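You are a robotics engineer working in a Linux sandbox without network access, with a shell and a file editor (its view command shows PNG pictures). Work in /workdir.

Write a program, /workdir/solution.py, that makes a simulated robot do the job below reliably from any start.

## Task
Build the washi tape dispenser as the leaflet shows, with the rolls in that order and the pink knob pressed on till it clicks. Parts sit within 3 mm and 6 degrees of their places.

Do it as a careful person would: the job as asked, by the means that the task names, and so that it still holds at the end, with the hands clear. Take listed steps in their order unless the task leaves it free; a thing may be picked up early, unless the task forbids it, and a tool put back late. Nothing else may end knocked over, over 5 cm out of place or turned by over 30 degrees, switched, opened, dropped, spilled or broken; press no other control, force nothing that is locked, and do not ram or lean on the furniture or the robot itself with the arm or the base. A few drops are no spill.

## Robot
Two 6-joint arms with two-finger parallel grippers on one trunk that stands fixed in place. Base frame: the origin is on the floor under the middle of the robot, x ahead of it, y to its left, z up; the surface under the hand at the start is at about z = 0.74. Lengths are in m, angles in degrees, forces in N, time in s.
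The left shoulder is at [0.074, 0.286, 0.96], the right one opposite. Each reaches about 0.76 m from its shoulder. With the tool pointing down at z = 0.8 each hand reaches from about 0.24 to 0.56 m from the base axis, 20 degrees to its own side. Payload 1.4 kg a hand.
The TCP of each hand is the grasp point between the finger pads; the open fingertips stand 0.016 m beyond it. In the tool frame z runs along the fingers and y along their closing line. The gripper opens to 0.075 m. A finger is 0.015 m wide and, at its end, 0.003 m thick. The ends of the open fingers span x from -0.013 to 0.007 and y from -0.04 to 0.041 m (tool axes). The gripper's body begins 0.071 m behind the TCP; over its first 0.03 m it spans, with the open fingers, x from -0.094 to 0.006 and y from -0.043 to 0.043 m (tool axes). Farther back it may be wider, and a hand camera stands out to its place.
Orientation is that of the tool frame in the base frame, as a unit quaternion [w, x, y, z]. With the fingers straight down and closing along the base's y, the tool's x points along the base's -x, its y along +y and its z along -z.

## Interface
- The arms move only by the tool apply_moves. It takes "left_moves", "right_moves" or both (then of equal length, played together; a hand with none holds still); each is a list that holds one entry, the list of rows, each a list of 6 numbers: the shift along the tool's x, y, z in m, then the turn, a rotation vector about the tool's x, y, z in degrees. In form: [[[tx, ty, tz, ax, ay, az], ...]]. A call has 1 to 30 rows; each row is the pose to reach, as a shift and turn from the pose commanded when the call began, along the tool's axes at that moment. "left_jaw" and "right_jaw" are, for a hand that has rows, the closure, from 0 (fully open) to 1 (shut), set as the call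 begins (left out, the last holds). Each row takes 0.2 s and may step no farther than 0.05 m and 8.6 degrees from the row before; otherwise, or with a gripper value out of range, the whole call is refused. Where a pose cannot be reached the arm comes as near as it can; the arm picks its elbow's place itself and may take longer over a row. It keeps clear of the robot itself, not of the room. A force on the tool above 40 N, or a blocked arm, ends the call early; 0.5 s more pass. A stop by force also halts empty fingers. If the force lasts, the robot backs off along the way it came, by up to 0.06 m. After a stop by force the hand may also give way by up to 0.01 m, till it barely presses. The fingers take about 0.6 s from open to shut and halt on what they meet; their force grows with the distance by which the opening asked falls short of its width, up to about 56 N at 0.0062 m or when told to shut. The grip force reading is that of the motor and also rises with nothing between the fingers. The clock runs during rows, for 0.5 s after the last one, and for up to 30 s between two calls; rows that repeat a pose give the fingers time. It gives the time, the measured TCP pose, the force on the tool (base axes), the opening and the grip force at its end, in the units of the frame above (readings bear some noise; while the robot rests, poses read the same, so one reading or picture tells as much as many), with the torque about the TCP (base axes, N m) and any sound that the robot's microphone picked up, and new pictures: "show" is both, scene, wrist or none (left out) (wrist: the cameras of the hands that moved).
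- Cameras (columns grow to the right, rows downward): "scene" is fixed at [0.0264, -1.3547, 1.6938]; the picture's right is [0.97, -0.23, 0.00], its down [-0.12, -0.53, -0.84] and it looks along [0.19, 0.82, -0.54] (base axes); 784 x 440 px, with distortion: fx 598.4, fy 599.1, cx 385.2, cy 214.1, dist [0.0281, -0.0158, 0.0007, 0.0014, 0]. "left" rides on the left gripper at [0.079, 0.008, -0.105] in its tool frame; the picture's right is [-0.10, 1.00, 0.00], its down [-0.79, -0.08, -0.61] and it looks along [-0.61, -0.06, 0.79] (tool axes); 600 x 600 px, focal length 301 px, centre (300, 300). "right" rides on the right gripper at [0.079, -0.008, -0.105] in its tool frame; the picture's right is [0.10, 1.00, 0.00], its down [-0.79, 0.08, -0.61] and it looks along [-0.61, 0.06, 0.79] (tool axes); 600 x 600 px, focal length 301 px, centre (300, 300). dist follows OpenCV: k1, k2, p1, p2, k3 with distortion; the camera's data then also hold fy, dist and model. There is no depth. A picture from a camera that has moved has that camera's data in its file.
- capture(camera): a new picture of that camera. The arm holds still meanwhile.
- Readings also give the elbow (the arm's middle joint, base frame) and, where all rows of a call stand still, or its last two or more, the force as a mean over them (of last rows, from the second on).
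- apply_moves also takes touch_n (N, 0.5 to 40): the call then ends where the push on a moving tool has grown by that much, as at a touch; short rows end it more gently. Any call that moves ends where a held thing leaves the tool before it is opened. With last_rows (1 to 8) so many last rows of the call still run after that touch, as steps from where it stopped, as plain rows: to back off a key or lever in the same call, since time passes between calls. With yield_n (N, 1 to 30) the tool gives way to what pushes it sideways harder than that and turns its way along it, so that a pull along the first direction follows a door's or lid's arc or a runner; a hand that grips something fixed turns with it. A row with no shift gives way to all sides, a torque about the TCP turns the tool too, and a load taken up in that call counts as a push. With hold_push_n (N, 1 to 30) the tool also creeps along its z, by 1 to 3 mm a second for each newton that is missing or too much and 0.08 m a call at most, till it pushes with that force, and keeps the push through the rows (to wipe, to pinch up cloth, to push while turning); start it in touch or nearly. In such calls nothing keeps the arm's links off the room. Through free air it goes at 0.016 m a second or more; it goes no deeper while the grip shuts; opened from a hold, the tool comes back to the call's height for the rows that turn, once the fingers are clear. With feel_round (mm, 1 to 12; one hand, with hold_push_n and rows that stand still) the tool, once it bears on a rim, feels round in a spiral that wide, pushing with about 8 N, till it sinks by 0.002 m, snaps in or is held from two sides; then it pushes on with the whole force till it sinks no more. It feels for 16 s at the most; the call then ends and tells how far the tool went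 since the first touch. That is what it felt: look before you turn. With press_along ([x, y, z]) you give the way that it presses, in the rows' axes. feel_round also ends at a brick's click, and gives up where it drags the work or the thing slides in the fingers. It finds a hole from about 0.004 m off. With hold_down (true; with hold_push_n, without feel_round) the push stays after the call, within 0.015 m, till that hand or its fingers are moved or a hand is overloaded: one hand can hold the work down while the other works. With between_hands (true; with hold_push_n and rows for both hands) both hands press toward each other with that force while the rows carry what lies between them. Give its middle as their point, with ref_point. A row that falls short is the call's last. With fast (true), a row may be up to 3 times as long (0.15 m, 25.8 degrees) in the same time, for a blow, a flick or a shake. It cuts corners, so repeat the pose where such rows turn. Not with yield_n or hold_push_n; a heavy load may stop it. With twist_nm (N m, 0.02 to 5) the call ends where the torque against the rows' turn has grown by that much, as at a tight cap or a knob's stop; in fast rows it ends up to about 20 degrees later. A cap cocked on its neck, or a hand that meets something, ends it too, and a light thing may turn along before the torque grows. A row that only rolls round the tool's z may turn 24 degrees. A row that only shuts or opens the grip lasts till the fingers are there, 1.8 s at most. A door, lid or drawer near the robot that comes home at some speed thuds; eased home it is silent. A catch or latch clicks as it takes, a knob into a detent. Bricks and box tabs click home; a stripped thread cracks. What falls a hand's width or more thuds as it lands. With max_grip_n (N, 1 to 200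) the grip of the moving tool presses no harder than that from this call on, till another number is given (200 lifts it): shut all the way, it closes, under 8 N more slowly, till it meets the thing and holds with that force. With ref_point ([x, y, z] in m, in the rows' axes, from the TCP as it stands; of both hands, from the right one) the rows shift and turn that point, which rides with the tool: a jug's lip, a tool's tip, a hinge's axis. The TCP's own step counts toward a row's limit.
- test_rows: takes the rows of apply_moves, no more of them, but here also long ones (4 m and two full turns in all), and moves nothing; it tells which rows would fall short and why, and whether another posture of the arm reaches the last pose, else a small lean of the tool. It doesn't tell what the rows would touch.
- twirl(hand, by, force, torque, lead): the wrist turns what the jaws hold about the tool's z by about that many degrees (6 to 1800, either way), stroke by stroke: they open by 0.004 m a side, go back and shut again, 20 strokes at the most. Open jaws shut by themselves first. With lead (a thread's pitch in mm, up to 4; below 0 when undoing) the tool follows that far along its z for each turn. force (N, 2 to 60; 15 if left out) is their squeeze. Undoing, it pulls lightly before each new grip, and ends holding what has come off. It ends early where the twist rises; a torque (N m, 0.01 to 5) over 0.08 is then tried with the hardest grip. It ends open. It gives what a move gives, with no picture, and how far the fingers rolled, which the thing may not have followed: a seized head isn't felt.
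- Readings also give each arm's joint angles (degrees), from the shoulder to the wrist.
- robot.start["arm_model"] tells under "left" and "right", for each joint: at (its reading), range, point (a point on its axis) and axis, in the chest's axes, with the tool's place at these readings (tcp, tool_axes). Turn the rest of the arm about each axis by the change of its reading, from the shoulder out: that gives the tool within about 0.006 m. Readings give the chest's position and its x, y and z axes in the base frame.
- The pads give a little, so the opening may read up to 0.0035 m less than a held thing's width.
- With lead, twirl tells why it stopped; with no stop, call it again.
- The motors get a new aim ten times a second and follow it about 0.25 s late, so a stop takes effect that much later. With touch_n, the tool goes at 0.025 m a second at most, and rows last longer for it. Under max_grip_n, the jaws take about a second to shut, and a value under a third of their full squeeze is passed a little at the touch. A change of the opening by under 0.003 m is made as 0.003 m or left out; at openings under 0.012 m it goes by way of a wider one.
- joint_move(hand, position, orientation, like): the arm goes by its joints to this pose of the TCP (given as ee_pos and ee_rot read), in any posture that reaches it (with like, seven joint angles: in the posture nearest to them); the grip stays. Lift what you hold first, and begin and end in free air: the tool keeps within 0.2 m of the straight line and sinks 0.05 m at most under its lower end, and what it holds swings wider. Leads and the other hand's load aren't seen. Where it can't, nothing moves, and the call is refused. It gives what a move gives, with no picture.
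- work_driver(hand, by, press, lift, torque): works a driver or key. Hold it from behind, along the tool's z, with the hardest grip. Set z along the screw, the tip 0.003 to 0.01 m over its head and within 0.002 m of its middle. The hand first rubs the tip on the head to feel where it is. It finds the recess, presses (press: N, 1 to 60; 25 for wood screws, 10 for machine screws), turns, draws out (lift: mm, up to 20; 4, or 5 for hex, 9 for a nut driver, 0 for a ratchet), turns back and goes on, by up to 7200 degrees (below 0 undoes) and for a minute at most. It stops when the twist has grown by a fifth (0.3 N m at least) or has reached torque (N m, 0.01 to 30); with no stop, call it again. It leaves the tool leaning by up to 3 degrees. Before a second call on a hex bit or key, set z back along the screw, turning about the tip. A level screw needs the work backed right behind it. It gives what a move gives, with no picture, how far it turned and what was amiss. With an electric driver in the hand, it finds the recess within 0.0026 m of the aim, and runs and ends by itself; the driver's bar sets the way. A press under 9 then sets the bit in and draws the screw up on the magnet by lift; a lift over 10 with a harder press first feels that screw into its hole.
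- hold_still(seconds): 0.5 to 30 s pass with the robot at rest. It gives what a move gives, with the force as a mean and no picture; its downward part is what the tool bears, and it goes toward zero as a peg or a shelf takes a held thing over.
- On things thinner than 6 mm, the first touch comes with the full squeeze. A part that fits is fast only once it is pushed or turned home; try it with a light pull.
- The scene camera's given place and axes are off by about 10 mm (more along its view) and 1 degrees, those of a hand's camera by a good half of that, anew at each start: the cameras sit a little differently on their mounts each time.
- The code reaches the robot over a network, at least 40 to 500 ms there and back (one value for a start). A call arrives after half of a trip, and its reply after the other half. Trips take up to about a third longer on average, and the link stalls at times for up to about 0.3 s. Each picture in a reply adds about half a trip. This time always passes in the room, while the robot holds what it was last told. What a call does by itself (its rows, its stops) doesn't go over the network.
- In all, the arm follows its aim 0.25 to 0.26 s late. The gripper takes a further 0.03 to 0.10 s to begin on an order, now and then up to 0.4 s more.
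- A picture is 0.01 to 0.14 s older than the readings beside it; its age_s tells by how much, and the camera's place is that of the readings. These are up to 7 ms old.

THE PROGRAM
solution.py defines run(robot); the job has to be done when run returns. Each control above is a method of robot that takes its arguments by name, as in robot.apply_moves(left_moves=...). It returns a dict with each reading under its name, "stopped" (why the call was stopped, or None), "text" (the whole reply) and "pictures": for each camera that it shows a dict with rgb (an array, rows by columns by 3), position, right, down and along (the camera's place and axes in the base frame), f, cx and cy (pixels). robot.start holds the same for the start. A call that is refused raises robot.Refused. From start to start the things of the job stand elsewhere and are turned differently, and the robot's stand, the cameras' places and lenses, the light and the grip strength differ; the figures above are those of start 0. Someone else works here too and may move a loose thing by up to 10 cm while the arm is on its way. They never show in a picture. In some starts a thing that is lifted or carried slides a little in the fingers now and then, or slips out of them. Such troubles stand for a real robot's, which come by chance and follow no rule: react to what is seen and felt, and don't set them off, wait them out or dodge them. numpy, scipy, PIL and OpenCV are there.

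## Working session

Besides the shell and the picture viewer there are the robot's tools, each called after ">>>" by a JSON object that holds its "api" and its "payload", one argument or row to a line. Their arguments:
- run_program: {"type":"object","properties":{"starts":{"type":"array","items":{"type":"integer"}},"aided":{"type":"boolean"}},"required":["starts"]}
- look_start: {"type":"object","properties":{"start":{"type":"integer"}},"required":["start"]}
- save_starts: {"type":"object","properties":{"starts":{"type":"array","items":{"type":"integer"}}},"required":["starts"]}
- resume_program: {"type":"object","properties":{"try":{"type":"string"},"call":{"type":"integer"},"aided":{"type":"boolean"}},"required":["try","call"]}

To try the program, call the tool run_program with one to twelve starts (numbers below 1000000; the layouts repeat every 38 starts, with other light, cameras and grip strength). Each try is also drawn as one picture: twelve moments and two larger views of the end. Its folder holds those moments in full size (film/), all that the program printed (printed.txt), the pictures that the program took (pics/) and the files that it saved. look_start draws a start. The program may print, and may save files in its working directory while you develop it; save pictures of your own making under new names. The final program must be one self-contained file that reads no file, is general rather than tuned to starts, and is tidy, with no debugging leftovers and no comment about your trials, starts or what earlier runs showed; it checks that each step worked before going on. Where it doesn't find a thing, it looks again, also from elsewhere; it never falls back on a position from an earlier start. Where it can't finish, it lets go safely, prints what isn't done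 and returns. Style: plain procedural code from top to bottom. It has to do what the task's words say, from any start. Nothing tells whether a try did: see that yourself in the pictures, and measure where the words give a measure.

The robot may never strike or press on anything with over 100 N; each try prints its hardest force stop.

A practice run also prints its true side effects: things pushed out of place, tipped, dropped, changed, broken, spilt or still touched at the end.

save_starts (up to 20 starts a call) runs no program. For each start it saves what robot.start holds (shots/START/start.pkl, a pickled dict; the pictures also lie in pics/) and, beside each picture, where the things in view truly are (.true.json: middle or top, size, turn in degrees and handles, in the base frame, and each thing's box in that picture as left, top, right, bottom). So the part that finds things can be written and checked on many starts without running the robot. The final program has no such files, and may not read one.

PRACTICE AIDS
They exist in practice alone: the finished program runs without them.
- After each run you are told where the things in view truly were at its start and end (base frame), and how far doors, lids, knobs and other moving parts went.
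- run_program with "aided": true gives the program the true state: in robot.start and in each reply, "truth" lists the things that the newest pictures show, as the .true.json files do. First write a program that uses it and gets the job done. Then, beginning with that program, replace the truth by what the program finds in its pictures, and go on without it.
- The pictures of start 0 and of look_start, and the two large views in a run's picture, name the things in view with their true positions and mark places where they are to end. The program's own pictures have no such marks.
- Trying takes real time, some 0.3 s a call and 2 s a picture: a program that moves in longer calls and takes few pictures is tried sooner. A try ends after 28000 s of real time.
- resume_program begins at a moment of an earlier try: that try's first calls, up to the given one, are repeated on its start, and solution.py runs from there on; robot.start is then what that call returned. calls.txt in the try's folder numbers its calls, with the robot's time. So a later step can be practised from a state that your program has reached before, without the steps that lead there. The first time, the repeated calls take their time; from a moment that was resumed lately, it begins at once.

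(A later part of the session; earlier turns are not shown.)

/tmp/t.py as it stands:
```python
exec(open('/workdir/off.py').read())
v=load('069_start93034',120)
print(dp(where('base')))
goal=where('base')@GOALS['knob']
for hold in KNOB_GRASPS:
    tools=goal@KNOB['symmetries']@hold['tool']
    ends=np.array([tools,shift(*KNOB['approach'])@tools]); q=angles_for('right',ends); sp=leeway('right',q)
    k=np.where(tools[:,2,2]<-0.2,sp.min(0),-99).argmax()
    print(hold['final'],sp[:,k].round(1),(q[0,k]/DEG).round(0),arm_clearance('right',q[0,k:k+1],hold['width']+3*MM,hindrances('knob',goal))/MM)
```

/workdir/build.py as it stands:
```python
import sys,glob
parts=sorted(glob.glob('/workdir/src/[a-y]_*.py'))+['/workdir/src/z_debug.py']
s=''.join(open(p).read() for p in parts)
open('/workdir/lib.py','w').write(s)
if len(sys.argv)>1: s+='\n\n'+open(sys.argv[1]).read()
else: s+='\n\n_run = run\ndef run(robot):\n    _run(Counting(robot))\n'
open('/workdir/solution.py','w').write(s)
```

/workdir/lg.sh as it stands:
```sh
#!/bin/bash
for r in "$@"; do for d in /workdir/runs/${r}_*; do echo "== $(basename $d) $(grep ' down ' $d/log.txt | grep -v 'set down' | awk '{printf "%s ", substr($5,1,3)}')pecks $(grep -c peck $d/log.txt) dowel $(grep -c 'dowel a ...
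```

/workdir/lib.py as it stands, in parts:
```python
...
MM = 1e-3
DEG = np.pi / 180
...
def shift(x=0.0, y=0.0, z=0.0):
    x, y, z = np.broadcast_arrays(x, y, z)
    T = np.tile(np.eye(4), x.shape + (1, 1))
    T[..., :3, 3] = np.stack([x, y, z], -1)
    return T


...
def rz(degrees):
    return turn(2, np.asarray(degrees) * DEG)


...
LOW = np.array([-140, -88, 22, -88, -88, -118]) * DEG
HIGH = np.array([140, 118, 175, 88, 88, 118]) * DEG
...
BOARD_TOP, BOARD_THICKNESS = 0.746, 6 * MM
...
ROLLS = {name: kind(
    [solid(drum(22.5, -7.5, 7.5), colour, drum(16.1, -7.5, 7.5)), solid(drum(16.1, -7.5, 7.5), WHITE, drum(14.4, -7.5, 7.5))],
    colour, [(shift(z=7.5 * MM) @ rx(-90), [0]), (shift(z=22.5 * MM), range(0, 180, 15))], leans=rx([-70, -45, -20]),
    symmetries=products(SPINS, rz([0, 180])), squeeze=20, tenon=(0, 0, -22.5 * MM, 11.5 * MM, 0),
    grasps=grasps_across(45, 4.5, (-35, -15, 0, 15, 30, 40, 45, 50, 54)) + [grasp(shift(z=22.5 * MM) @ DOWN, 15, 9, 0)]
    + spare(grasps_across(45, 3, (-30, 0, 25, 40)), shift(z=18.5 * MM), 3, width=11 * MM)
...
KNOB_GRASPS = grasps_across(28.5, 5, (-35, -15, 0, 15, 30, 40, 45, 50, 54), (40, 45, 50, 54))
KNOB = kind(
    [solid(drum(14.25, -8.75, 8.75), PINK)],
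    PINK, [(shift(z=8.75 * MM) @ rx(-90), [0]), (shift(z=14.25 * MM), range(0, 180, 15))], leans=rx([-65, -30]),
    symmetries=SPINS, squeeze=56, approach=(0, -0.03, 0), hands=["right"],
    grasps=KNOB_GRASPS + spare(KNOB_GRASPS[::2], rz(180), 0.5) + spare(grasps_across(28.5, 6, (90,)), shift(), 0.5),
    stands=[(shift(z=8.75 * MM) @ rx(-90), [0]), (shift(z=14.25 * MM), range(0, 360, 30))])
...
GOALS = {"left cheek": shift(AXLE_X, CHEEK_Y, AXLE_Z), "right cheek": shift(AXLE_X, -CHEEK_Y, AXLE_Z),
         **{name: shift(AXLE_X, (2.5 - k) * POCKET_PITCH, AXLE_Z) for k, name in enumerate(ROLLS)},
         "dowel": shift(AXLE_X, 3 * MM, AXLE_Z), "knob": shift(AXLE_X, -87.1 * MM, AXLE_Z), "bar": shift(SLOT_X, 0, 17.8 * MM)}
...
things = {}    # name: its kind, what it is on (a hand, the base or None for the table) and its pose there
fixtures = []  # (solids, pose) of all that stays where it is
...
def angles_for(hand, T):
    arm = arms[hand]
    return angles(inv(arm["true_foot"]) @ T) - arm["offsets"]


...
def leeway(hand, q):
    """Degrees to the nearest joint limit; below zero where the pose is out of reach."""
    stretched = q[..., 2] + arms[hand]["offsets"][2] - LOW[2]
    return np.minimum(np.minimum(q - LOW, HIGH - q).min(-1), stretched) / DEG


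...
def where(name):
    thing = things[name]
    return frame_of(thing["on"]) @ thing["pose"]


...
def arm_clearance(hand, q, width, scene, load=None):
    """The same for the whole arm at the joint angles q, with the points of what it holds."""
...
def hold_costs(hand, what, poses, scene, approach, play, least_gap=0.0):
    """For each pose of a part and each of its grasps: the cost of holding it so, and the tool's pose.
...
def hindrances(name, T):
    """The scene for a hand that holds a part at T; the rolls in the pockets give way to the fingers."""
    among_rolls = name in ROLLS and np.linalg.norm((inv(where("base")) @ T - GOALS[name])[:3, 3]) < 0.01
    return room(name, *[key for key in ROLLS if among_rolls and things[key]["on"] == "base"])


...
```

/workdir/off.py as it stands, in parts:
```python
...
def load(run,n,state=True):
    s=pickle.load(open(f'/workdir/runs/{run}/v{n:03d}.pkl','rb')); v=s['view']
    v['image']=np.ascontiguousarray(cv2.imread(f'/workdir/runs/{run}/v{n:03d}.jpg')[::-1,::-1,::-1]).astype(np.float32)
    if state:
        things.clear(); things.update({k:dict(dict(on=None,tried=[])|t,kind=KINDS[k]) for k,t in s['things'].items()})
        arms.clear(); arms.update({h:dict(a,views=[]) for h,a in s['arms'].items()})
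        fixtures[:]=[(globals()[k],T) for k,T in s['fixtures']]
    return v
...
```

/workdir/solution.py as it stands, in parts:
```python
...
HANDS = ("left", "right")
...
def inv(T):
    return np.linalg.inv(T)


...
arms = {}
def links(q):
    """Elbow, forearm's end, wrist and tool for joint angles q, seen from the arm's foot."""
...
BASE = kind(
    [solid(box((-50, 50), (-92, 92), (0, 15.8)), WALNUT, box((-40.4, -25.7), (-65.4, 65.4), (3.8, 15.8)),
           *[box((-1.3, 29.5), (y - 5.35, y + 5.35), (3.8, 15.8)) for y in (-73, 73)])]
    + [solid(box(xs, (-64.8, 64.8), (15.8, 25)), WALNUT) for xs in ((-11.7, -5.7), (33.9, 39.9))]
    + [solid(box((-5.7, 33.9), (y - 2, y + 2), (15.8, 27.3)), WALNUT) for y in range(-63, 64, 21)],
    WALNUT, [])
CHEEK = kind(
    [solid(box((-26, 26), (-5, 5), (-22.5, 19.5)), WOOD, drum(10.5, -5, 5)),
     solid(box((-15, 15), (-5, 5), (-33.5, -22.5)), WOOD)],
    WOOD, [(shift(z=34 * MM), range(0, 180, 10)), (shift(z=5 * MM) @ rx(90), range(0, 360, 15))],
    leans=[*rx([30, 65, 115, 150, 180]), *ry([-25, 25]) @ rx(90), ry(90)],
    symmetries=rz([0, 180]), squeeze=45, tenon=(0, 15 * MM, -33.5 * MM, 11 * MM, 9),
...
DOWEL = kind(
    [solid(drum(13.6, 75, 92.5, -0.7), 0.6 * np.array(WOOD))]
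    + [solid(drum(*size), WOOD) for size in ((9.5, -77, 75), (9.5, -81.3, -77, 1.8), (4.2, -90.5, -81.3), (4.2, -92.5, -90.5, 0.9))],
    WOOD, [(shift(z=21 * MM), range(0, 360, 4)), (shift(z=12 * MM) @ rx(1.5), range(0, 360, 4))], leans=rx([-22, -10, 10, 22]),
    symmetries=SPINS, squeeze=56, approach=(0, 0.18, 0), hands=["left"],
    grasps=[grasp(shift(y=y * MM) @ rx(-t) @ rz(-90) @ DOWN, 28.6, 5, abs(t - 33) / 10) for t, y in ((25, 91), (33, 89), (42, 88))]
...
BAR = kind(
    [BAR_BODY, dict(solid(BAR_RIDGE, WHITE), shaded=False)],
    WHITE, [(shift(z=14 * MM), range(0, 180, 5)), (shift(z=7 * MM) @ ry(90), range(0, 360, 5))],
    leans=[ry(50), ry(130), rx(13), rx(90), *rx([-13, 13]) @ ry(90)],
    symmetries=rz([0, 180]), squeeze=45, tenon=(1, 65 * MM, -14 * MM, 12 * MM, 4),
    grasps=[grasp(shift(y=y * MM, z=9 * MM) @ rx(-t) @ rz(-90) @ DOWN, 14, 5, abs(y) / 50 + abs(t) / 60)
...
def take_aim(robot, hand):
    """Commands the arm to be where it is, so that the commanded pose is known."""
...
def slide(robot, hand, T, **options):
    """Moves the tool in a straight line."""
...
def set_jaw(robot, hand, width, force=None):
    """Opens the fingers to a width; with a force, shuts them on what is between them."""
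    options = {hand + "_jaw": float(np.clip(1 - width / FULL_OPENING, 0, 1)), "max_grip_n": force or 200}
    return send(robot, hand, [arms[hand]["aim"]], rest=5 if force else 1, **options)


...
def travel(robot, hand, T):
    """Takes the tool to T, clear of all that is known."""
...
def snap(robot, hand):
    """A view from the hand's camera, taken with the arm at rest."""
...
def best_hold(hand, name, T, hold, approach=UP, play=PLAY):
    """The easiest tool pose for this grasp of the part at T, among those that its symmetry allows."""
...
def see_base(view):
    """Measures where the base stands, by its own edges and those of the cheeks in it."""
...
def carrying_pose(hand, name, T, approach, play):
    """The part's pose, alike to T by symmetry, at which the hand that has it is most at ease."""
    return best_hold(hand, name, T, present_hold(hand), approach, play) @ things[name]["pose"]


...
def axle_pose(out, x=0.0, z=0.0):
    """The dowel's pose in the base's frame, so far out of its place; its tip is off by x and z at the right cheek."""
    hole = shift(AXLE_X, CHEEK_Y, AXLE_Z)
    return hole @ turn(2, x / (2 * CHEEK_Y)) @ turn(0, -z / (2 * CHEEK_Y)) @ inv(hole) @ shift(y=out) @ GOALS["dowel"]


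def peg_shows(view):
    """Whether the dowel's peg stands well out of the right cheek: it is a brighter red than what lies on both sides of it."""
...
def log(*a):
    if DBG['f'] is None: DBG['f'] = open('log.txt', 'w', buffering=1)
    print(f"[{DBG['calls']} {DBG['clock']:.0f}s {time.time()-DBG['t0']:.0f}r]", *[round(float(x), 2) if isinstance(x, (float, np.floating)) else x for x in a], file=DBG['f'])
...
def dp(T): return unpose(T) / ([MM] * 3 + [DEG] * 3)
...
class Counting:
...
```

```bash
cd /workdir && sed -i 's/,120)/,119)/' /tmp/t.py && python3 /tmp/t.py; for r in 067_start71027 068_start82008 065_start850003 065_start604217 068_start82022; do echo $r; grep "dowel at 0\.01\|dowel at 0 \|peg " runs/$r/log.txt | sed 's/ [0-9]*s [0-9]*r//' | awk '/dowel/{printf "\n%s",$0} /peg/{printf "  peg %s",$3}' | cut -c1-120; echo; done
```

```text
[543.35 123.59 746.19  -0.08   0.19  -4.52]
False [56.8 54.1] [ 29.  51.  97. -22.  31.  54.] [3.52]
False [36.1 32.9] [ 24.  60.  97. -45.  52.  45.] [-23.84]
False [9.4 6.9] [ 22.  79.  89. -79.  63.  86.] [-53.97]
False [-13.6 -10.9] [  19.   77.   79.  -42.   56. -132.] [-52.94]
False [ 9.4 10.9] [  22.   69.   95.  -56.   35. -109.] [-30.81]
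True [10.1 11.5] [  25.   64.  102.  -55.   23. -108.] [-15.79]
True [10.  11.4] [  26.   62.  105.  -54.   17. -108.] [-12.2]
True [16.7 14.1] [  29.   67.  107.  -71.    7. -101.] [-27.45]
True [16.8 14. ] [  30.   66.  109.  -71.    1. -101.] [-24.94]
067_start71027

[383] dowel at 0.01 [-0.74 14.27 -0.76  0.11  0.18 -0.24] [0.  0.3 0.2]
[448] dowel at 0.01 [ 1.33 14.09 -0.28  0.13 -0.37 -0.07] [-0.8  0.1 -0.2]
[450] dowel at 0 [ 0.1   6.13 -0.61  0.43 -0.03  0.46] [1.4 2.5 1.2]  peg 0.95
[454] dowel at 0 [ 1.62  7.37 -0.09  0.29  0.19  0.85] [-1.1  2.7  1.2]  peg 0.77
[458] dowel at 0 [1.18 6.27 0.1  0.06 0.19 0.54] [-0.5  3.9  2.6]  peg 0.78
[462] dowel at 0 [ 0.97  3.53 -1.52  1.42 -0.1   0.58] [1.8 1.5 0.7]  peg 1.11
[466] dowel at 0 [ 1.41  6.69 -0.92  0.4   0.37  1.16] [1.2 4.8 4.2]  peg 0.76
[471] dowel at 0 [ 1.85  4.19 -0.54  0.43  0.25  0.47] [-0.9  2.8  2.9]  peg 0.77
[475] dowel at 0 [ 0.91  5.09 -0.48  0.03  0.35  0.82] [-0.7  2.9  2.9]  peg 0.71
[479] dowel at 0 [2.03 4.18 0.16 0.25 0.07 0.9 ] [0.1 3.2 3.2]  peg 0.49
[483] dowel at 0 [ 1.    3.3  -0.4   0.15  0.35  1.35] [0.9 2.1 0.3]  peg 0.87
[487] dowel at 0 [ 1.37  5.07 -0.59  0.54  0.13  0.17] [-0.8  3.7  2. ]  peg 0.78
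[491] dowel at 0 [ 0.76  0.99 -2.63  1.98  0.1   0.7 ] [-0.5  1.7  1. ]  peg 1.89  peg 1.92  peg 1.69

068_start82008

[341] dowel at 0.01 [-1.33 16.28 -1.47  0.64  0.1  -0.16] [0.  0.9 0.5]
[344] dowel at 0 [ 0.66  5.65 -3.16  0.96 -0.16  0.3 ] [-1.3  1.8  2. ]  peg 0.99
[348] dowel at 0 [ 0.06  6.06 -2.2   0.48  0.32  0.71] [-1.8  2.7  2.4]  peg 0.98
[352] dowel at 0 [ 0.57  5.01 -3.62  1.02 -0.03  0.22] [-4.5  4.3  3.7]  peg 0.93
[356] dowel at 0 [-0.49  3.27 -4.    1.54 -0.08 -0.24] [-2.9  3.2  3.1]  peg 1.11
[360] dowel at 0 [ 0.97  4.78 -3.37  0.97  0.45  0.81] [-5.6  4.6  4.3]  peg 1.04
[364] dowel at 0 [ 0.04  3.99 -3.33  0.68  0.3  -0.  ] [-5.8  4.7  4.6]  peg 1.0
[368] dowel at 0 [ 0.68  4.29 -2.54  0.3  -0.05  0.71] [-4.9  5.   3.7]  peg 1.25
[372] dowel at 0 [ 0.15  4.48 -3.43  1.1   0.23  0.01] [-5.7  4.6  4.1]  peg 1.01
[377] dowel at 0 [ 0.98  4.64 -4.03  1.58  0.4   1.05] [-2.4  4.6  2.7]  peg 1.01
[382] dowel at 0 [ 0.59  5.11 -2.21  0.25  0.45 -0.05] [-2.   3.4  1.7]  peg 1.03
[387] dowel at 0 [-0.49  0.12 -4.46  1.72 -0.04 -0.38] [-2.   1.8  1.6]  peg 1.99  peg 2.29

065_start850003

[365] dowel at 0.01 [ 0.21 17.65 -4.22  0.55  0.37 -0.06] [ 0.9  0.3 -0.2]
[368] dowel at 0.01 [ 0.97 16.74 -3.59 -0.45  0.55 -0.09] [0.5 0.5 0.5]
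[370] dowel at 0 [ 2.49  4.75 -4.97  0.93 -0.34  0.27] [0.7 2.  0.4]  peg 0.87
[374] dowel at 0 [ 2.31  3.56 -4.58  0.76 -0.55  0.58] [0.9 0.  0.4]  peg 0.47
[380] dowel at 0 [-0.49  2.84 -3.33  1.29 -0.2   0.2 ] [-1.3  2.1  1.2]  peg 1.0
[385] dowel at 0 [ 0.1   2.61 -4.06  1.55 -0.22 -0.09] [-2.3  2.2  1.9]  peg 1.14
[389] dowel at 0 [ 1.08  3.96 -4.35  1.74 -0.48  0.38] [-4.1  2.8  3.1]  peg 0.95
[393] dowel at 0 [ 0.85  3.83 -4.02  1.46 -0.37  0.17] [-3.1  2.9  3.2]  peg 0.94
[397] dowel at 0 [ 0.69  3.49 -3.51  1.18  0.17  1.22] [-2.3  5.   1.9]  peg 1.35  peg 1.0  peg 0.94
[581] dowel at 0.01 [ 1.14 14.02 -1.3   0.16 -0.2   0.12] [-1.1  0.6  0.8]
[583] dowel at 0 [-0.35 -0.21 -1.08  0.21  0.11  0.2 ] [-2.3  2.2  0.7]  peg 2.81  peg 3.22

065_start604217

[324] dowel at 0.01 [ 0.44 13.57 -1.62  0.26 -0.11  0.12] [ 0.1  0.6 -0.6]
[326] dowel at 0 [ 1.42  7.88 -3.22  1.4  -0.27  0.65] [-2.9  3.2  4. ]  peg 0.93
[330] dowel at 0 [ 1.78  8.37 -3.46  1.6  -0.42  0.77] [-4.1  4.2  3.9]  peg 0.92
[334] dowel at 0 [ 1.54  6.89 -3.09  1.79 -0.52  0.47] [-3.1  1.5  2.7]  peg 0.88
[338] dowel at 0 [ 2.96  4.17 -3.59  1.77 -0.57 -0.05] [-1.5  1.6  1.9]  peg 0.86
[342] dowel at 0 [ 2.25  3.75 -3.13  1.76 -0.64  0.71] [-4.6  2.2  4.5]  peg 1.08
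[346] dowel at 0 [ 1.97  5.17 -3.41  1.39 -0.69  0.26] [-3.5  2.9  3. ]  peg 0.87
[351] dowel at 0 [ 2.89  5.99 -3.69  1.75 -0.38  1.46] [-4.3  4.8  5. ]  peg 0.94
[355] dowel at 0 [ 1.29 -0.07 -2.56  1.54 -0.52  0.18] [-0.4  1.5  0. ]  peg 2.47  peg 2.86

068_start82022

[337] dowel at 0.01 [ 0.37 13.9  -1.57  0.08 -0.12 -0.04] [-0.7  0.1 -0.2]
[340] dowel at 0 [ 2.    7.19 -2.92  1.26 -0.45  0.26] [-4.3  3.6  3.4]  peg 1.14
[344] dowel at 0 [ 1.69  6.53 -2.45  1.15 -0.17  0.5 ] [-3.1  2.2  3.1]  peg 1.1
[348] dowel at 0 [ 1.63  6.25 -2.88  1.39 -0.3   0.4 ] [-5.1  4.9  3.4]  peg 1.01
[352] dowel at 0 [ 1.39  4.29 -3.19  1.78 -0.51  0.14] [-4.3  3.   4. ]  peg 1.48  peg 1.73
```

```bash
cd /workdir && sed -n 125,308p src/d_world.py
```

```text
    T = shift(*picture["position"])
    T[:3, :3] = Rotation.from_matrix(np.c_[picture["right"], picture["down"], picture["along"]]).as_matrix()
    return T


def note(reply):
    """Takes in the readings of a reply. A picture's data give the tool's turn with more digits."""
    sounds.append(str(reply.get("heard", "")))
    for hand, arm in arms.items():
        T = read_pose(reply, hand)
        if hand in reply["pictures"]:
            T[:3, :3] = read_camera(reply["pictures"][hand])[:3, :3] @ arm["given_mount"][:3, :3].T
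        arm["motors"] = angles(inv(arm["foot"]) @ T)
        arm["q"] = np.clip(arm["q"], arm["motors"] - BACKLASH, arm["motors"] + BACKLASH)
        arm["width"] = reply[hand + "_gripper_width"]
        arm["squeeze"] = reply[hand + "_grasp_force"]
        arm["force"] = np.array(reply[hand + "_contact_force"])


def take_aim(robot, hand):
    """Commands the arm to be where it is, so that the commanded pose is known."""
    arm = arms[hand]
    T = arm["foot"] @ links(arm["motors"])[3]
    x, y, z, w = Rotation.from_matrix(T[:3, :3]).as_quat().tolist()
    arm["aim"] = arm["motors"]
    try:
        note(robot.joint_move(hand=hand, position=T[:3, 3].tolist(), orientation=[w, x, y, z]))
    except robot.Refused:
        pass


def rows_to(hand, aims):
    """The rows that take the arm's aim to these joint angles."""
    return [(unpose(inv(links(arms[hand]["aim"])[3]) @ links(aims)[3]) / ([1] * 3 + [DEG] * 3)).tolist()]


def send(robot, hand, aims, pace=1.0, rest=1, **options):
    """Sends the arm's aim through these joint angles, the slower the straighter its elbow is. Returns the last reply."""
    arm = arms[hand]
    pace = min(pace, 0.4) if held_by(hand) else pace
    way = [arm["aim"]]
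    for aim in aims:
        bend = min(aim[2], way[-1][2]) - ELBOW_BEND
        stride, swing = 0.046 * pace, 8 * DEG * min(1, 2 * pace, max(0.3, bend / (45 * DEG)))
        for n in range(1, 200):
            steps = np.linspace(way[-1], aim, n + 1)
            poses = links(steps)[3]
            moves = unpose(inv(poses[:-1]) @ poses[1:]) / ([stride] * 3 + [swing] * 3)
            if max(np.linalg.norm(moves.reshape(-1, 3), axis=1).max(), abs(aim - way[-1]).max() / n / swing) <= 1:
                break
        way += list(steps[1:])
    way = np.array(way[1:] + way[-1:] * rest)
    for first in range(0, len(way), 30):
        part = way[first:first + 30]
        reply = robot.apply_moves(**{hand + "_moves": rows_to(hand, part)}, **options)
        arm["aim"] = part[-1]
        note(reply)
        log_reply(hand, reply)
        if reply["stopped"]:
            arm["aim"] = arm["motors"]
        if "out of reach" in reply["text"]:
            take_aim(robot, hand)
            raise Failed("out of reach")
        name = held_by(hand)
        if name and (arm["width"] < things[name]["width"] - 5 * MM or "left the tool" in str(reply["stopped"])):
            lose(name)
            raise Failed(f"the {name} slipped out of the fingers")
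        if reply["stopped"]:
            break
    return reply


def strain(hand, q, T, force):
    """By how much the joints' aim has to lead the angles q for the hand to push with this force at the pose T."""
    start = tool_at(hand, q)
    levers = ((tool_at(hand, q + 1e-5 * np.eye(6)) - start) @ inv(start) @ T)[:, :3, 3] / 1e-5
    return levers @ force / STIFFNESS


def send_both(robot, aims):
    """Sends both arms' aims through as many joint angles each. False if they were stopped."""
    reply = robot.apply_moves(**{hand + "_moves": rows_to(hand, aims[hand]) for hand in HANDS})
    note(reply)
    for hand, arm in arms.items():
        arm["aim"] = aims[hand][-1]
        log_reply(hand, reply)
        if reply["stopped"] or "out of reach" in reply["text"]:
            take_aim(robot, hand)
    return not reply["stopped"]


def follow(robot, hand, path, **options):
    """Moves the joints along a path, aiming ahead by what their friction holds back."""
    arm = arms[hand]
    q, lead, aims = arm["q"], np.clip(arm["aim"] - arm["q"], -2 * FRICTION, 2 * FRICTION), []
    for target in path:
        way = np.sign(target - q) * (abs(target - q) > 0.03 * DEG)
        sticking = np.maximum(way * lead - FRICTION, 0) * np.exp(-abs(target - q) / (0.7 * DEG))
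        lead = np.where(way == 0, lead, way * (FRICTION + sticking))
        aims.append(target + lead)
        q = target
    return send(robot, hand, aims, **options)


def slide(robot, hand, T, **options):
    """Moves the tool in a straight line."""
    start = tool(hand)
    x = unpose(inv(start) @ T)
    path = angles_for(hand, between(start, T, int(np.linalg.norm(x[:3]) / 0.02 + np.linalg.norm(x[3:]) / 0.1) + 1))
    if leeway(hand, path).min() < min(-3, leeway(hand, arms[hand]["q"]) - 1):
        raise Failed("out of reach")
    return follow(robot, hand, path, **options)


def settle(robot, hand, T, within=0.7 * MM, tries=4):
    """Nudges the tool till the readings show it at T."""
    for _ in range(tries):
        if distance(tool(hand), T) < within:
            return
        slide(robot, hand, T)


def set_jaw(robot, hand, width, force=None):
    """Opens the fingers to a width; with a force, shuts them on what is between them."""
    options = {hand + "_jaw": float(np.clip(1 - width / FULL_OPENING, 0, 1)), "max_grip_n": force or 200}
    return send(robot, hand, [arms[hand]["aim"]], rest=5 if force else 1, **options)


def route(hand, goal):
    """Joint angles to pass through on a clear way to the joint angles goal."""
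    arm = arms[hand]
    start, scene, load = arm["q"], obstacles(hand), load_of(hand)
    ends = np.array([start, goal])
    end_gaps = arm_clearance(hand, ends, arm["width"], scene, load)
    tools = tool_at(hand, ends)
    raised = [angles_for(hand, shift(z=up) @ tools) for up in (0.03, 0.07, 0.12)]
    backed = [angles_for(hand, tools @ shift(z=-back)) for back in (0.04, 0.09)]
    ways = [[]] + [[(q[0] + q[1]) / 2] for q in raised] + [list(q) for q in raised + backed]
    ways += [[a[0], b[1]] for a in raised + backed for b in raised + backed if a is not b]
    for tuck in (0.2, 0.5, 1):
        ways += [[q[0], *q + tuck * (arm["park"] - q) * [0, 1, 1, 1, 0, 0], q[1]] for q in [ends] + raised + backed]
    best_gap, best = -1, None
    for way in ways:
        stops = np.array([start, *way, goal])
        if way and leeway(hand, stops[1:-1]).min() < 0:
            continue
        q = np.vstack([np.linspace(a, b, int(abs(b - a).max() / (2.5 * DEG)) + 3) for a, b in zip(stops, stops[1:])])
        away = np.linalg.norm(tool_at(hand, q)[:, None, :3, 3] - tools[:, :3, 3], axis=2)
        wanted = np.minimum(0.018, (end_gaps - MM + 0.15 * away).min(1))
        gap = (arm_clearance(hand, q, arm["width"], scene, load) - wanted).min()
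        if gap > best_gap:
            best_gap, best = gap, stops[1:]
        if gap >= 0:
            break
    if best_gap < -0.008:
        raise Failed("no clear way")
    return best


def travel(robot, hand, T):
    """Takes the tool to T, clear of all that is known."""
    goal = angles_for(hand, T)
    if leeway(hand, goal) < -1:
        raise Failed("out of reach")
    reply = follow(robot, hand, np.repeat(route(hand, goal), 2, axis=0), rest=0)
    if not reply["stopped"] and abs(arms[hand]["motors"] - goal).max() > DEG:
        reply = send(robot, hand, [arms[hand]["aim"]])
    if reply["stopped"]:
        raise Failed("stopped on the way: " + reply["stopped"])
    if distance(tool(hand), T) > 0.018:
        take_aim(robot, hand)
        raise Failed("the arm fell short")


def come_down(robot, hand, T):
    """Takes the tool to T, the last part of the way straight down."""
    above = shift(z=[0.03, 0.02, 0.01, 0]) @ T
    travel(robot, hand, above[np.argmax(leeway(hand, angles_for(hand, above)) > 0)])
    slide(robot, hand, T)


def park(robot, hand):
    if abs(arms[hand]["q"] - arms[hand]["park"]).max() > 3 * DEG:
        travel(robot, hand, tool_at(hand, arms[hand]["park"]))
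```

```bash
cd /workdir && cat > /tmp/t.py <<'E'
exec(open('/workdir/off.py').read())
v=load('069_start93034',119)
things['dowel'].update(on='base',pose=GOALS['dowel'])
goal=where('base')@GOALS['knob']
for hold in KNOB_GRASPS[4:9]:
    tools=goal@KNOB['symmetries']@hold['tool']
    ends=np.array([tools,shift(*KNOB['approach'])@tools]); q=angles_for('right',ends); sp=leeway('right',q).min(0)
    gap=arm_clearance('right',q[0],hold['width']+3*MM,hindrances('knob',goal))/MM
    print([(int(k*15),round(sp[k],1),round(gap[k],1),round(tools[k,2,2],2)) for k in range(24) if sp[k]>-6 and gap[k]>-20])
for n in list(ROLLS)+['dowel']: things[n].update(on='base',pose=GOALS[n])
for n in ('knob','bar'): things[n]['pose']=None
del fixtures[3:]
for x in (0.476,0.526,0.576):
  for y in (-0.07,0.03,0.08,0.13):
    row=[]
    for yaw in (-10,-7,-4,-2,0,2,4,7,10):
        things['base']['pose']=shift(x,y,BOARD_TOP)@rz(yaw); goal=where('base')@GOALS['knob']
        c=hold_costs('right',KNOB,goal[None],hindrances('knob',goal),KNOB['approach'],3*MM)[0][0]
        row.append(min(ci for ci,h in zip(c,KNOB['grasps']) if h['final']))
    print(x,y,np.round(row,1))
print(LOW/DEG,HIGH/DEG)
E
python3 /tmp/t.py | sed 's/np.float64//g'
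```

```text
[(240, (-4.4), (-19.5), (-0.44))]
[(210, (10.1), (-15.8), (-0.32)), (225, (3.5), (-7.7), (-0.46)), (240, (-2.0), (-7.8), (-0.56))]
[(210, (10.0), (-12.2), (-0.36)), (225, (3.6), (-16.8), (-0.5)), (240, (-1.6), (-2.7), (-0.61)), (255, (-5.5), (3.9), (-0.68))]
[(210, (9.7), (-13.7), (-0.39)), (225, (3.4), (-11.4), (-0.54)), (240, (-1.5), (-1.1), (-0.67)), (255, (-4.9), (3.9), (-0.74))]
[(210, (9.3), (-11.6), (-0.41)), (225, (3.0), (-5.5), (-0.57)), (240, (-1.7), (3.9), (-0.7)), (255, (-4.8), (3.9), (-0.78))]
0.476 -0.07 [1.5 1.3 1.2 1.1 1.1 1.  1.  1.  1. ]
0.476 0.03 [3.5 2.7 2.1 1.9 1.7 1.5 1.4 1.2 1.1]
0.476 0.08 [inf 4.2 3.2 2.7 2.3 2.  1.8 1.5 1.3]
0.476 0.13 [inf inf 4.8 4.  3.3 2.8 2.4 2.  1.7]
0.526 -0.07 [1.4 1.3 1.2 1.1 1.1 1.  1.  1.  1. ]
0.526 0.03 [2.9 2.3 1.9 1.7 1.5 1.4 1.3 1.2 1.1]
0.526 0.08 [4.5 3.4 2.7 2.3 2.  1.8 1.6 1.4 1.3]
0.526 0.13 [inf 6.4 3.8 3.2 2.7 2.4 2.1 1.7 1.5]
0.576 -0.07 [1.4 1.3 1.2 1.1 1.1 1.  1.  1.  1. ]
0.576 0.03 [2.6 2.1 1.8 1.6 1.4 1.3 1.2 1.2 1.1]
0.576 0.08 [3.8 2.9 2.3 2.  1.8 1.6 1.5 1.3 1.2]
0.576 0.13 [inf 4.1 3.2 2.7 2.4 2.1 1.8 1.6 1.4]
[-140.  -88.   22.  -88.  -88. -118.] [140. 118. 175.  88.  88. 118.]
```

```bash
cd /workdir && cat resume.py; cat exp/knob2.py; ls runs/069_start93034/state*; grep -n "^33[3-8]\b" runs/069_start93034/calls.txt | cut -c1-150; grep -n "def begin" -A32 src/f_survey.py
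```

```text
# resume.py run statefile exp : builds solution.py with an embedded state
import sys,pickle,subprocess,base64
run,st,exp=sys.argv[1:4]
subprocess.run(['python3','build.py',exp])
s=pickle.load(open(f'runs/{run}/{st}.pkl','rb')); s.pop('view',None)
open('solution.py','a').write('''

STATE=pickle.loads(__import__('base64').b64decode(%r))
def restore(robot):
    K={"base": BASE, "dowel": DOWEL, "left cheek": CHEEK, "right cheek": CHEEK, "bar": BAR, "knob": KNOB, **ROLLS}
    things.update({k:dict(dict(tried=[])|t,kind=K[k]) for k,t in STATE['things'].items()})
    arms.update({h:dict(a,views=[]) for h,a in STATE['arms'].items()})
    fixtures[:]=[(globals()[k],T) for k,T in STATE['fixtures']]
    return Counting(robot)
''' % base64.b64encode(pickle.dumps(s)))
print('calls',s.get('calls'))
def run(robot):
    robot=restore(robot); things['base']['seen']=True
    for hand in HANDS: take_aim(robot,hand)
    try:
        install(robot,'knob'); install(robot,'bar')
    except Failed as why: log('GAVE UP',why)
    withdraw(robot)
runs/069_start93034/state048.pkl
runs/069_start93034/state066.pkl
runs/069_start93034/state082.pkl
runs/069_start93034/state116.pkl
runs/069_start93034/state146.pkl
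runs/069_start93034/state180.pkl
runs/069_start93034/state209.pkl
runs/069_start93034/state243.pkl
runs/069_start93034/state290.pkl
runs/069_start93034/state396.pkl
333:333 851.2 s apply_moves
334:334 852.4 s apply_moves
335:335 854.3 s apply_moves
336:336 859.3 s apply_moves
337:337 861.0 s apply_moves
338:338 862.2 s apply_moves
7:def begin(robot):
8-    start = robot.start
9-    for hand in HANDS:
10-        axes, picture = start["arm_model"][hand]["point"], start["pictures"][hand]
11-        foot = shift(*(np.array(start["chest position"]) + [axes[0][0], axes[0][1], axes[1][2]]))
12-        mount = inv(read_pose(start, hand)) @ read_camera(picture)
13-        arms[hand] = dict(foot=foot, true_foot=foot, offsets=np.zeros(6), mount=mount, given_mount=mount, q=np.zeros(6),
14-                          park=angles(inv(foot) @ shift(0.28, 0.47 * SIDE[hand], 0.97) @ DOWN), views=[])
15-    note(start)
16-    kinds = {"base": BASE, "dowel": DOWEL, "left cheek": CHEEK, "right cheek": CHEEK, "bar": BAR, "knob": KNOB, **ROLLS}
17-    things.update({name: dict(kind=what, on=None, pose=None, last=shift(0.4, 0, BOARD_TOP), tried=[]) for name, what in kinds.items()})
18-    fixtures[:] = [(PLATFORM, shift(z=arms["left"]["foot"][2, 3])), (TABLE, shift(0.6, 0, BOARD_TOP)), (BOARD, shift(0.55, 0, BOARD_TOP))]
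19-    for hand in HANDS:
20-        take_aim(robot, hand)
21-
22-
23-def place_base(T):
24-    things["base"].update(pose=T, seen=True)
25-    fixtures[2:] = [(BOARD, T)] + [(LEAFLET_ROOM, T @ shift(0.145, y, -BOARD_THICKNESS)) for y in (-0.2, 0.2)]
26-
27-
28-def rough_base(view, expected):
29-    """The base's pose in a view whose camera may be some degrees off."""
30-    X = inv(view["camera"]) @ expected
31-    sight = X[:3, 3] / np.linalg.norm(X[:3, 3])
32-    grid = np.arange(-0.17, 0.171, 0.012)
33-    turns = products(products(turn(0, grid), turn(1, grid)), np.array([pose(np.r_[0, 0, 0, sight * a * DEG]) for a in (-7, -3.5, 0, 3.5, 7)]))
34-    others = surroundings(view, "base")[-6:]
35-    ranges = shift(*np.outer(X[:3, 3], (-0.12, -0.06, 0, 0.06, 0.12))) @ X
36-    best = best_of(view, BASE["solids"], expected, view["camera"] @ products(turns, ranges), [(BOARD, expected)] + others), 0
37-    for pockets in (0, 0, 1, -1):
38-        start = best[0] @ shift(y=pockets * POCKET_PITCH)
39-        found = fit(view, BASE["solids"], start, [(BOARD, start)] + others, (30, 30, 30, 6, 6, 6), reaches=(16, 10, 6, 3, 3))
```

```bash
cd /workdir && cat > exp/scan.py <<'E'
def run(robot):
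    robot=restore(robot); things['base']['seen']=True
    for hand in HANDS: take_aim(robot,hand)
    hand,name='left','dowel'
    see_base(snap(robot,hand))
    goal = where("base") @ GOALS[name]
    spin = inv(goal) @ carrying_pose(hand, name, goal, DOWEL["approach"], 3 * MM)
    def tool_for(out, x=0.0, z=0.0):
        return where("base") @ axle_pose(out, x, z) @ spin @ inv(things[name]["pose"])
    beside = where("base") @ shift(0, -0.03, 0.015) @ GOALS["knob"]
    set_jaw(robot, "right", KNOB_GRASPS[5]["width"])
    travel(robot, "right", best_hold("right", "knob", beside, KNOB_GRASPS[5], (0, 0, 0)))
    res=[]
    for x,z in [(0,-1),(0,-2),(0,-3),(0,-4),(0,0),(0,1),(0,2),(-1.5,-1.5),(1.5,-1.5),(-3,-1.5),(3,-1.5),(0,-1),(0,-2)]:
        slide(robot, hand, tool_for(0.016,x*MM,z*MM), pace=0.2)
        slide(robot, hand, tool_for(-MM,x*MM,z*MM), pace=0.2)
        d=dp(inv(where("base") @ GOALS[name] @ spin) @ where(name))
        log("dowel at", x,z, d, arms[hand]["force"])
        ok=peg_shows(snap(robot, "right"))
        res.append(f"({x},{z}){'OK' if ok else '--'}{d[1]:.0f}")
        slide(robot, hand, tool_for(0.016), pace=0.2)
        see_base(snap(robot, hand))
    print(*res)
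E
cat > multi.py <<'E'
# multi.py exp run:view ... : builds solution.py with several embedded states
import sys,pickle,subprocess,base64
subprocess.run(['python3','build.py',sys.argv[1]])
S=[]
for a in sys.argv[2:]:
    run,st=a.split(':'); s=pickle.load(open(f'runs/{run}/{st}.pkl','rb')); s.pop('view',None); S.append(s); print(run,s.get('calls'))
open('solution.py','a').write('''

STATES=pickle.loads(__import__('base64').b64decode(%r))
def restore(robot):
    STATE=min(STATES,key=lambda s:sum(np.linalg.norm((a['foot']@links(a['motors'])[3])[:3,3]-robot.start[h+'_ee_pos']) for h,a in s['arms'].items()))
    K={"base": BASE, "dowel": DOWEL, "left cheek": CHEEK, "right cheek": CHEEK, "bar": BAR, "knob": KNOB, **ROLLS}
    things.update({k:dict(dict(tried=[])|t,kind=K[k]) for k,t in STATE['things'].items()})
    arms.update({h:dict(a,views=[]) for h,a in STATE['arms'].items()})
    fixtures[:]=[(globals()[k],T) for k,T in STATE['fixtures']]
    return Counting(robot)
''' % base64.b64encode(pickle.dumps(S)))
E
args=""; for r in 069_start93034 068_start82008 065_start604217 068_start82022 069_start93019 069_start93031; do v=$(grep -B3 "dowel at 0.01" runs/$r/log.txt | grep VIEW | tail -1 | awk '{printf "v%03d",$5}'); args="$args $r:$v"; done; echo $args; python3 multi.py exp/scan.py $args
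```

```text
069_start93034:v090 068_start82008:v089 065_start604217:v089 068_start82022:v090 069_start93019:v084 069_start93031:v081
069_start93034 334
068_start82008 341
065_start604217 324
068_start82022 337
069_start93019 319
069_start93031 301
```

>>> {"api": "resume_program", "payload": {
  "try": "069_start93034",
  "call": 334
}}

```text
start 93034: the program ran to its end; ended at 969 s after 70 calls; force stops 0; side effects: washi dowel is still touched; picture: runs/070_start93034/film.png
truly, at the start (base frame, m): dispenser cheek middle [0.39, 0.3, 0.773], turned -90.0 degrees; dispenser cheek middle [0.39, -0.04, 0.773], turned -90.0 degrees; patterned roll middle [0.595, -0.135, 0.753], turned -56.0 degrees; patterned roll middle [0.522, 0.271, 0.753], turned -39.0 degrees; patterned roll middle [0.471, -0.229, 0.753], turned -70.0 degrees; patterned roll middle [0.512, 0.446, 0.753], turned 22.0 degrees; patterned roll middle [0.483, -0.05, 0.753], turned 109.0 degrees; patterned roll middle [0.637, 0.334, 0.753], turned -147.0 degrees; dowel middle [0.363, 0.131, 0.767], turned 0.0 degrees; tear bar middle [0.374, -0.091, 0.762], turned 173.0 degrees; end knob middle [0.619, 0.005, 0.755], turned -176.0 degrees; taping board middle [0.48, 0.13, 0.751], turned -90.0 degrees; dispenser base middle [0.526, 0.13, 0.76], turned -90.0 degrees
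truly, at the end (base frame, m): dispenser cheek middle [0.546, 0.201, 0.777], turned -92.0 degrees; dispenser cheek middle [0.541, 0.055, 0.777], turned -92.0 degrees; patterned roll middle [0.545, 0.18, 0.785], turned 178.0 degrees; patterned roll middle [0.544, 0.159, 0.785], turned -3.0 degrees; patterned roll middle [0.543, 0.138, 0.785], turned 177.0 degrees; patterned roll middle [0.542, 0.117, 0.784], turned -4.0 degrees; patterned roll middle [0.542, 0.096, 0.785], turned -4.0 degrees; patterned roll middle [0.542, 0.075, 0.784], turned -3.0 degrees; dowel middle [0.542, 0.144, 0.785], turned -4.0 degrees; tear bar middle [0.374, -0.091, 0.762], turned 173.0 degrees; end knob middle [0.619, 0.005, 0.755], turned -176.0 degrees; dispenser base middle [0.529, 0.128, 0.76], turned -92.0 degrees; taping board middle [0.48, 0.13, 0.751], turned -90.0 degrees; tape dispenser leaflet middle [0.832, 0.247, 0.873], turned -101.0 degrees
(0,-1)--6 (0,-2)--6 (0,-3)OK4 (0,-4)OK3 (0,0)--7 (0,1)--10 (0,2)--10 (-1.5,-1.5)--8 (1.5,-1.5)OK2 (-3,-1.5)--8 (3,-1.5)--5 (0,-1)--7 (0,-2)OK7
```

>>> {"api": "resume_program", "payload": {
  "try": "068_start82008",
  "call": 341
}}

```text
start 82008: the program ran to its end; ended at 860 s after 73 calls; force stops 0; side effects: washi dowel is still touched; picture: runs/071_start82008/film.png
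truly, at the start (base frame, m): dispenser cheek middle [0.44, 0.1, 0.773], turned -90.0 degrees; dispenser cheek middle [0.44, -0.24, 0.773], turned -90.0 degrees; patterned roll middle [0.516, -0.343, 0.753], turned -116.0 degrees; patterned roll middle [0.408, 0.255, 0.753], turned -117.0 degrees; patterned roll middle [0.634, -0.395, 0.753], turned 175.0 degrees; patterned roll middle [0.636, 0.288, 0.753], turned -84.0 degrees; patterned roll middle [0.674, -0.057, 0.753], turned 143.0 degrees; patterned roll middle [0.37, 0.134, 0.753], turned -158.0 degrees; dowel middle [0.413, -0.069, 0.767], turned 0.0 degrees; tear bar middle [0.373, -0.319, 0.762], turned 51.0 degrees; end knob middle [0.366, -0.083, 0.755], turned -178.0 degrees; taping board middle [0.53, -0.07, 0.751], turned -90.0 degrees; dispenser base middle [0.576, -0.07, 0.76], turned -90.0 degrees
truly, at the end (base frame, m): dispenser cheek middle [0.59, 0.003, 0.777], turned -90.0 degrees; dispenser cheek middle [0.59, -0.143, 0.777], turned -90.0 degrees; patterned roll middle [0.59, -0.018, 0.784], turned -179.0 degrees; patterned roll middle [0.59, -0.039, 0.785], turned -180.0 degrees; patterned roll middle [0.59, -0.059, 0.784], turned 0.0 degrees; patterned roll middle [0.59, -0.081, 0.785], turned -1.0 degrees; patterned roll middle [0.59, -0.102, 0.784], turned 179.0 degrees; patterned roll middle [0.589, -0.123, 0.784], turned 180.0 degrees; dowel middle [0.588, -0.052, 0.786], turned -2.0 degrees; tear bar middle [0.373, -0.319, 0.762], turned 51.0 degrees; end knob middle [0.366, -0.083, 0.755], turned -178.0 degrees; dispenser base middle [0.576, -0.07, 0.76], turned -90.0 degrees; taping board middle [0.53, -0.07, 0.751], turned -90.0 degrees; tape dispenser leaflet middle [0.87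, -0.178, 0.873], turned -82.0 degrees
(0,-1)OK2 (0,-2)--4 (0,-3)OK1 (0,-4)OK2 (0,0)--5 (0,1)--6 (0,2)--6 (-1.5,-1.5)--4 (1.5,-1.5)--4 (-3,-1.5)--6 (3,-1.5)OK2 (0,-1)OK2 (0,-2)OK3
```

>>> {"api": "resume_program", "payload": {
  "try": "065_start604217",
  "call": 324
}}

```text
start 604217: the program ran to its end; ended at 784 s after 71 calls; force stops 0; side effects: washi dowel is still touched; picture: runs/072_start604217/film.png
truly, at the start (base frame, m): dispenser cheek middle [0.34, 0.2, 0.773], turned -90.0 degrees; dispenser cheek middle [0.34, -0.14, 0.773], turned -90.0 degrees; patterned roll middle [0.586, -0.183, 0.753], turned -173.0 degrees; patterned roll middle [0.35, 0.355, 0.753], turned 2.0 degrees; patterned roll middle [0.53, -0.257, 0.753], turned -19.0 degrees; patterned roll middle [0.524, 0.201, 0.753], turned 153.0 degrees; patterned roll middle [0.49, -0.169, 0.753], turned 26.0 degrees; patterned roll middle [0.498, 0.395, 0.753], turned -145.0 degrees; dowel middle [0.313, 0.031, 0.767], turned 0.0 degrees; tear bar middle [0.224, -0.22, 0.747], turned 63.0 degrees; end knob middle [0.318, -0.321, 0.755], turned -58.0 degrees; taping board middle [0.43, 0.03, 0.751], turned -90.0 degrees; dispenser base middle [0.476, 0.03, 0.76], turned -90.0 degrees
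truly, at the end (base frame, m): dispenser cheek middle [0.491, 0.102, 0.777], turned -92.0 degrees; dispenser cheek middle [0.487, -0.046, 0.782], turned -90.0 degrees; patterned roll middle [0.491, 0.081, 0.785], turned 179.0 degrees; patterned roll middle [0.491, 0.06, 0.785], turned -180.0 degrees; patterned roll middle [0.49, 0.039, 0.784], turned 178.0 degrees; patterned roll middle [0.49, 0.018, 0.784], turned 178.0 degrees; patterned roll middle [0.489, -0.002, 0.786], turned -179.0 degrees; patterned roll middle [0.487, -0.023, 0.787], turned -3.0 degrees; dowel middle [0.487, 0.048, 0.785], turned -5.0 degrees; tear bar middle [0.223, -0.22, 0.747], turned 63.0 degrees; end knob middle [0.318, -0.321, 0.755], turned -58.0 degrees; dispenser base middle [0.477, 0.029, 0.76], turned -90.0 degrees; taping board middle [0.43, 0.03, 0.751], turned -90.0 degrees; tape dispenser leaflet middle [0.755, 0.03, 0.873], turned -90.0 degrees
(0,-1)--8 (0,-2)--7 (0,-3)OK4 (0,-4)--8 (0,0)--9 (0,1)--9 (0,2)--12 (-1.5,-1.5)--7 (1.5,-1.5)--8 (-3,-1.5)--8 (3,-1.5)--7 (0,-1)--7 (0,-2)--8
```

>>> {"api": "resume_program", "payload": {
  "try": "069_start93019",
  "call": 319
}}

```text
start 93019: the program ran to its end; ended at 842 s after 72 calls; force stops 0; side effects: washi dowel is still touched; picture: runs/073_start93019/film.png
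truly, at the start (base frame, m): dispenser cheek middle [0.39, 0.25, 0.773], turned -90.0 degrees; dispenser cheek middle [0.39, -0.09, 0.773], turned -90.0 degrees; patterned roll middle [0.622, 0.011, 0.753], turned -89.0 degrees; patterned roll middle [0.585, 0.426, 0.753], turned -130.0 degrees; patterned roll middle [0.381, -0.209, 0.753], turned -158.0 degrees; patterned roll middle [0.487, 0.373, 0.753], turned 98.0 degrees; patterned roll middle [0.577, -0.097, 0.753], turned -2.0 degrees; patterned roll middle [0.491, 0.442, 0.753], turned 96.0 degrees; dowel middle [0.363, 0.081, 0.767], turned 0.0 degrees; tear bar middle [0.394, 0.327, 0.762], turned 56.0 degrees; end knob middle [0.451, -0.095, 0.755], turned 107.0 degrees; taping board middle [0.48, 0.08, 0.751], turned -90.0 degrees; dispenser base middle [0.526, 0.08, 0.76], turned -90.0 degrees
truly, at the end (base frame, m): dispenser cheek middle [0.541, 0.153, 0.777], turned -91.0 degrees; dispenser cheek middle [0.54, 0.006, 0.777], turned -90.0 degrees; patterned roll middle [0.541, 0.132, 0.784], turned -1.0 degrees; patterned roll middle [0.542, 0.111, 0.785], turned 180.0 degrees; patterned roll middle [0.539, 0.09, 0.785], turned 180.0 degrees; patterned roll middle [0.54, 0.07, 0.784], turned 0.0 degrees; patterned roll middle [0.541, 0.048, 0.784], turned 180.0 degrees; patterned roll middle [0.54, 0.027, 0.784], turned -179.0 degrees; dowel middle [0.539, 0.098, 0.784], turned -2.0 degrees; tear bar middle [0.394, 0.327, 0.762], turned 56.0 degrees; end knob middle [0.451, -0.095, 0.755], turned 107.0 degrees; dispenser base middle [0.527, 0.08, 0.76], turned -90.0 degrees; taping board middle [0.48, 0.08, 0.751], turned -90.0 degrees; tape dispenser leaflet middle [0.773, 0.216, 0.873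], turned -91.0 degrees
(0,-1)OK1 (0,-2)--7 (0,-3)OK0 (0,-4)OK2 (0,0)OK3 (0,1)OK2 (0,2)--4 (-1.5,-1.5)OK2 (1.5,-1.5)OK1 (-3,-1.5)--6 (3,-1.5)OK1 (0,-1)OK5 (0,-2)OK2
```

>>> {"api": "resume_program", "payload": {
  "try": "069_start93031",
  "call": 301
}}

```text
start 93031: the program ran to its end; ended at 748 s after 90 calls; force stops 0; side effects: washi dowel is still touched; picture: runs/074_start93031/film.png
truly, at the start (base frame, m): dispenser cheek middle [0.39, 0.1, 0.773], turned -90.0 degrees; dispenser cheek middle [0.39, -0.24, 0.773], turned -90.0 degrees; patterned roll middle [0.372, -0.403, 0.753], turned -40.0 degrees; patterned roll middle [0.442, 0.281, 0.753], turned 93.0 degrees; patterned roll middle [0.559, -0.408, 0.753], turned -22.0 degrees; patterned roll middle [0.567, 0.089, 0.753], turned 48.0 degrees; patterned roll middle [0.638, -0.24, 0.753], turned -29.0 degrees; patterned roll middle [0.573, 0.164, 0.753], turned 177.0 degrees; dowel middle [0.363, -0.069, 0.767], turned 0.0 degrees; tear bar middle [0.281, -0.192, 0.748], turned -109.0 degrees; end knob middle [0.57, -0.239, 0.755], turned 57.0 degrees; taping board middle [0.48, -0.07, 0.751], turned -90.0 degrees; dispenser base middle [0.526, -0.07, 0.76], turned -90.0 degrees
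truly, at the end (base frame, m): dispenser cheek middle [0.54, 0.003, 0.778], turned -91.0 degrees; dispenser cheek middle [0.54, -0.143, 0.777], turned -90.0 degrees; patterned roll middle [0.54, -0.018, 0.784], turned -2.0 degrees; patterned roll middle [0.539, -0.039, 0.784], turned 179.0 degrees; patterned roll middle [0.539, -0.06, 0.784], turned -2.0 degrees; patterned roll middle [0.541, -0.081, 0.785], turned 179.0 degrees; patterned roll middle [0.54, -0.102, 0.784], turned 0.0 degrees; patterned roll middle [0.541, -0.123, 0.784], turned -1.0 degrees; dowel middle [0.538, -0.051, 0.784], turned -2.0 degrees; tear bar middle [0.28, -0.192, 0.748], turned -109.0 degrees; end knob middle [0.57, -0.239, 0.755], turned 57.0 degrees; dispenser base middle [0.526, -0.07, 0.76], turned -90.0 degrees; taping board middle [0.48, -0.07, 0.751], turned -90.0 degrees; tape dispenser leaflet middle [0.805, -0.07, 0.873], turned -90.0 degrees
(0,-1)OK1 (0,-2)OK-1 (0,-3)OK-1 (0,-4)OK-0 (0,0)OK0 (0,1)OK0 (0,2)OK3 (-1.5,-1.5)OK2 (1.5,-1.5)OK-0 (-3,-1.5)OK1 (3,-1.5)OK-0 (0,-1)OK1 (0,-2)OK0
```

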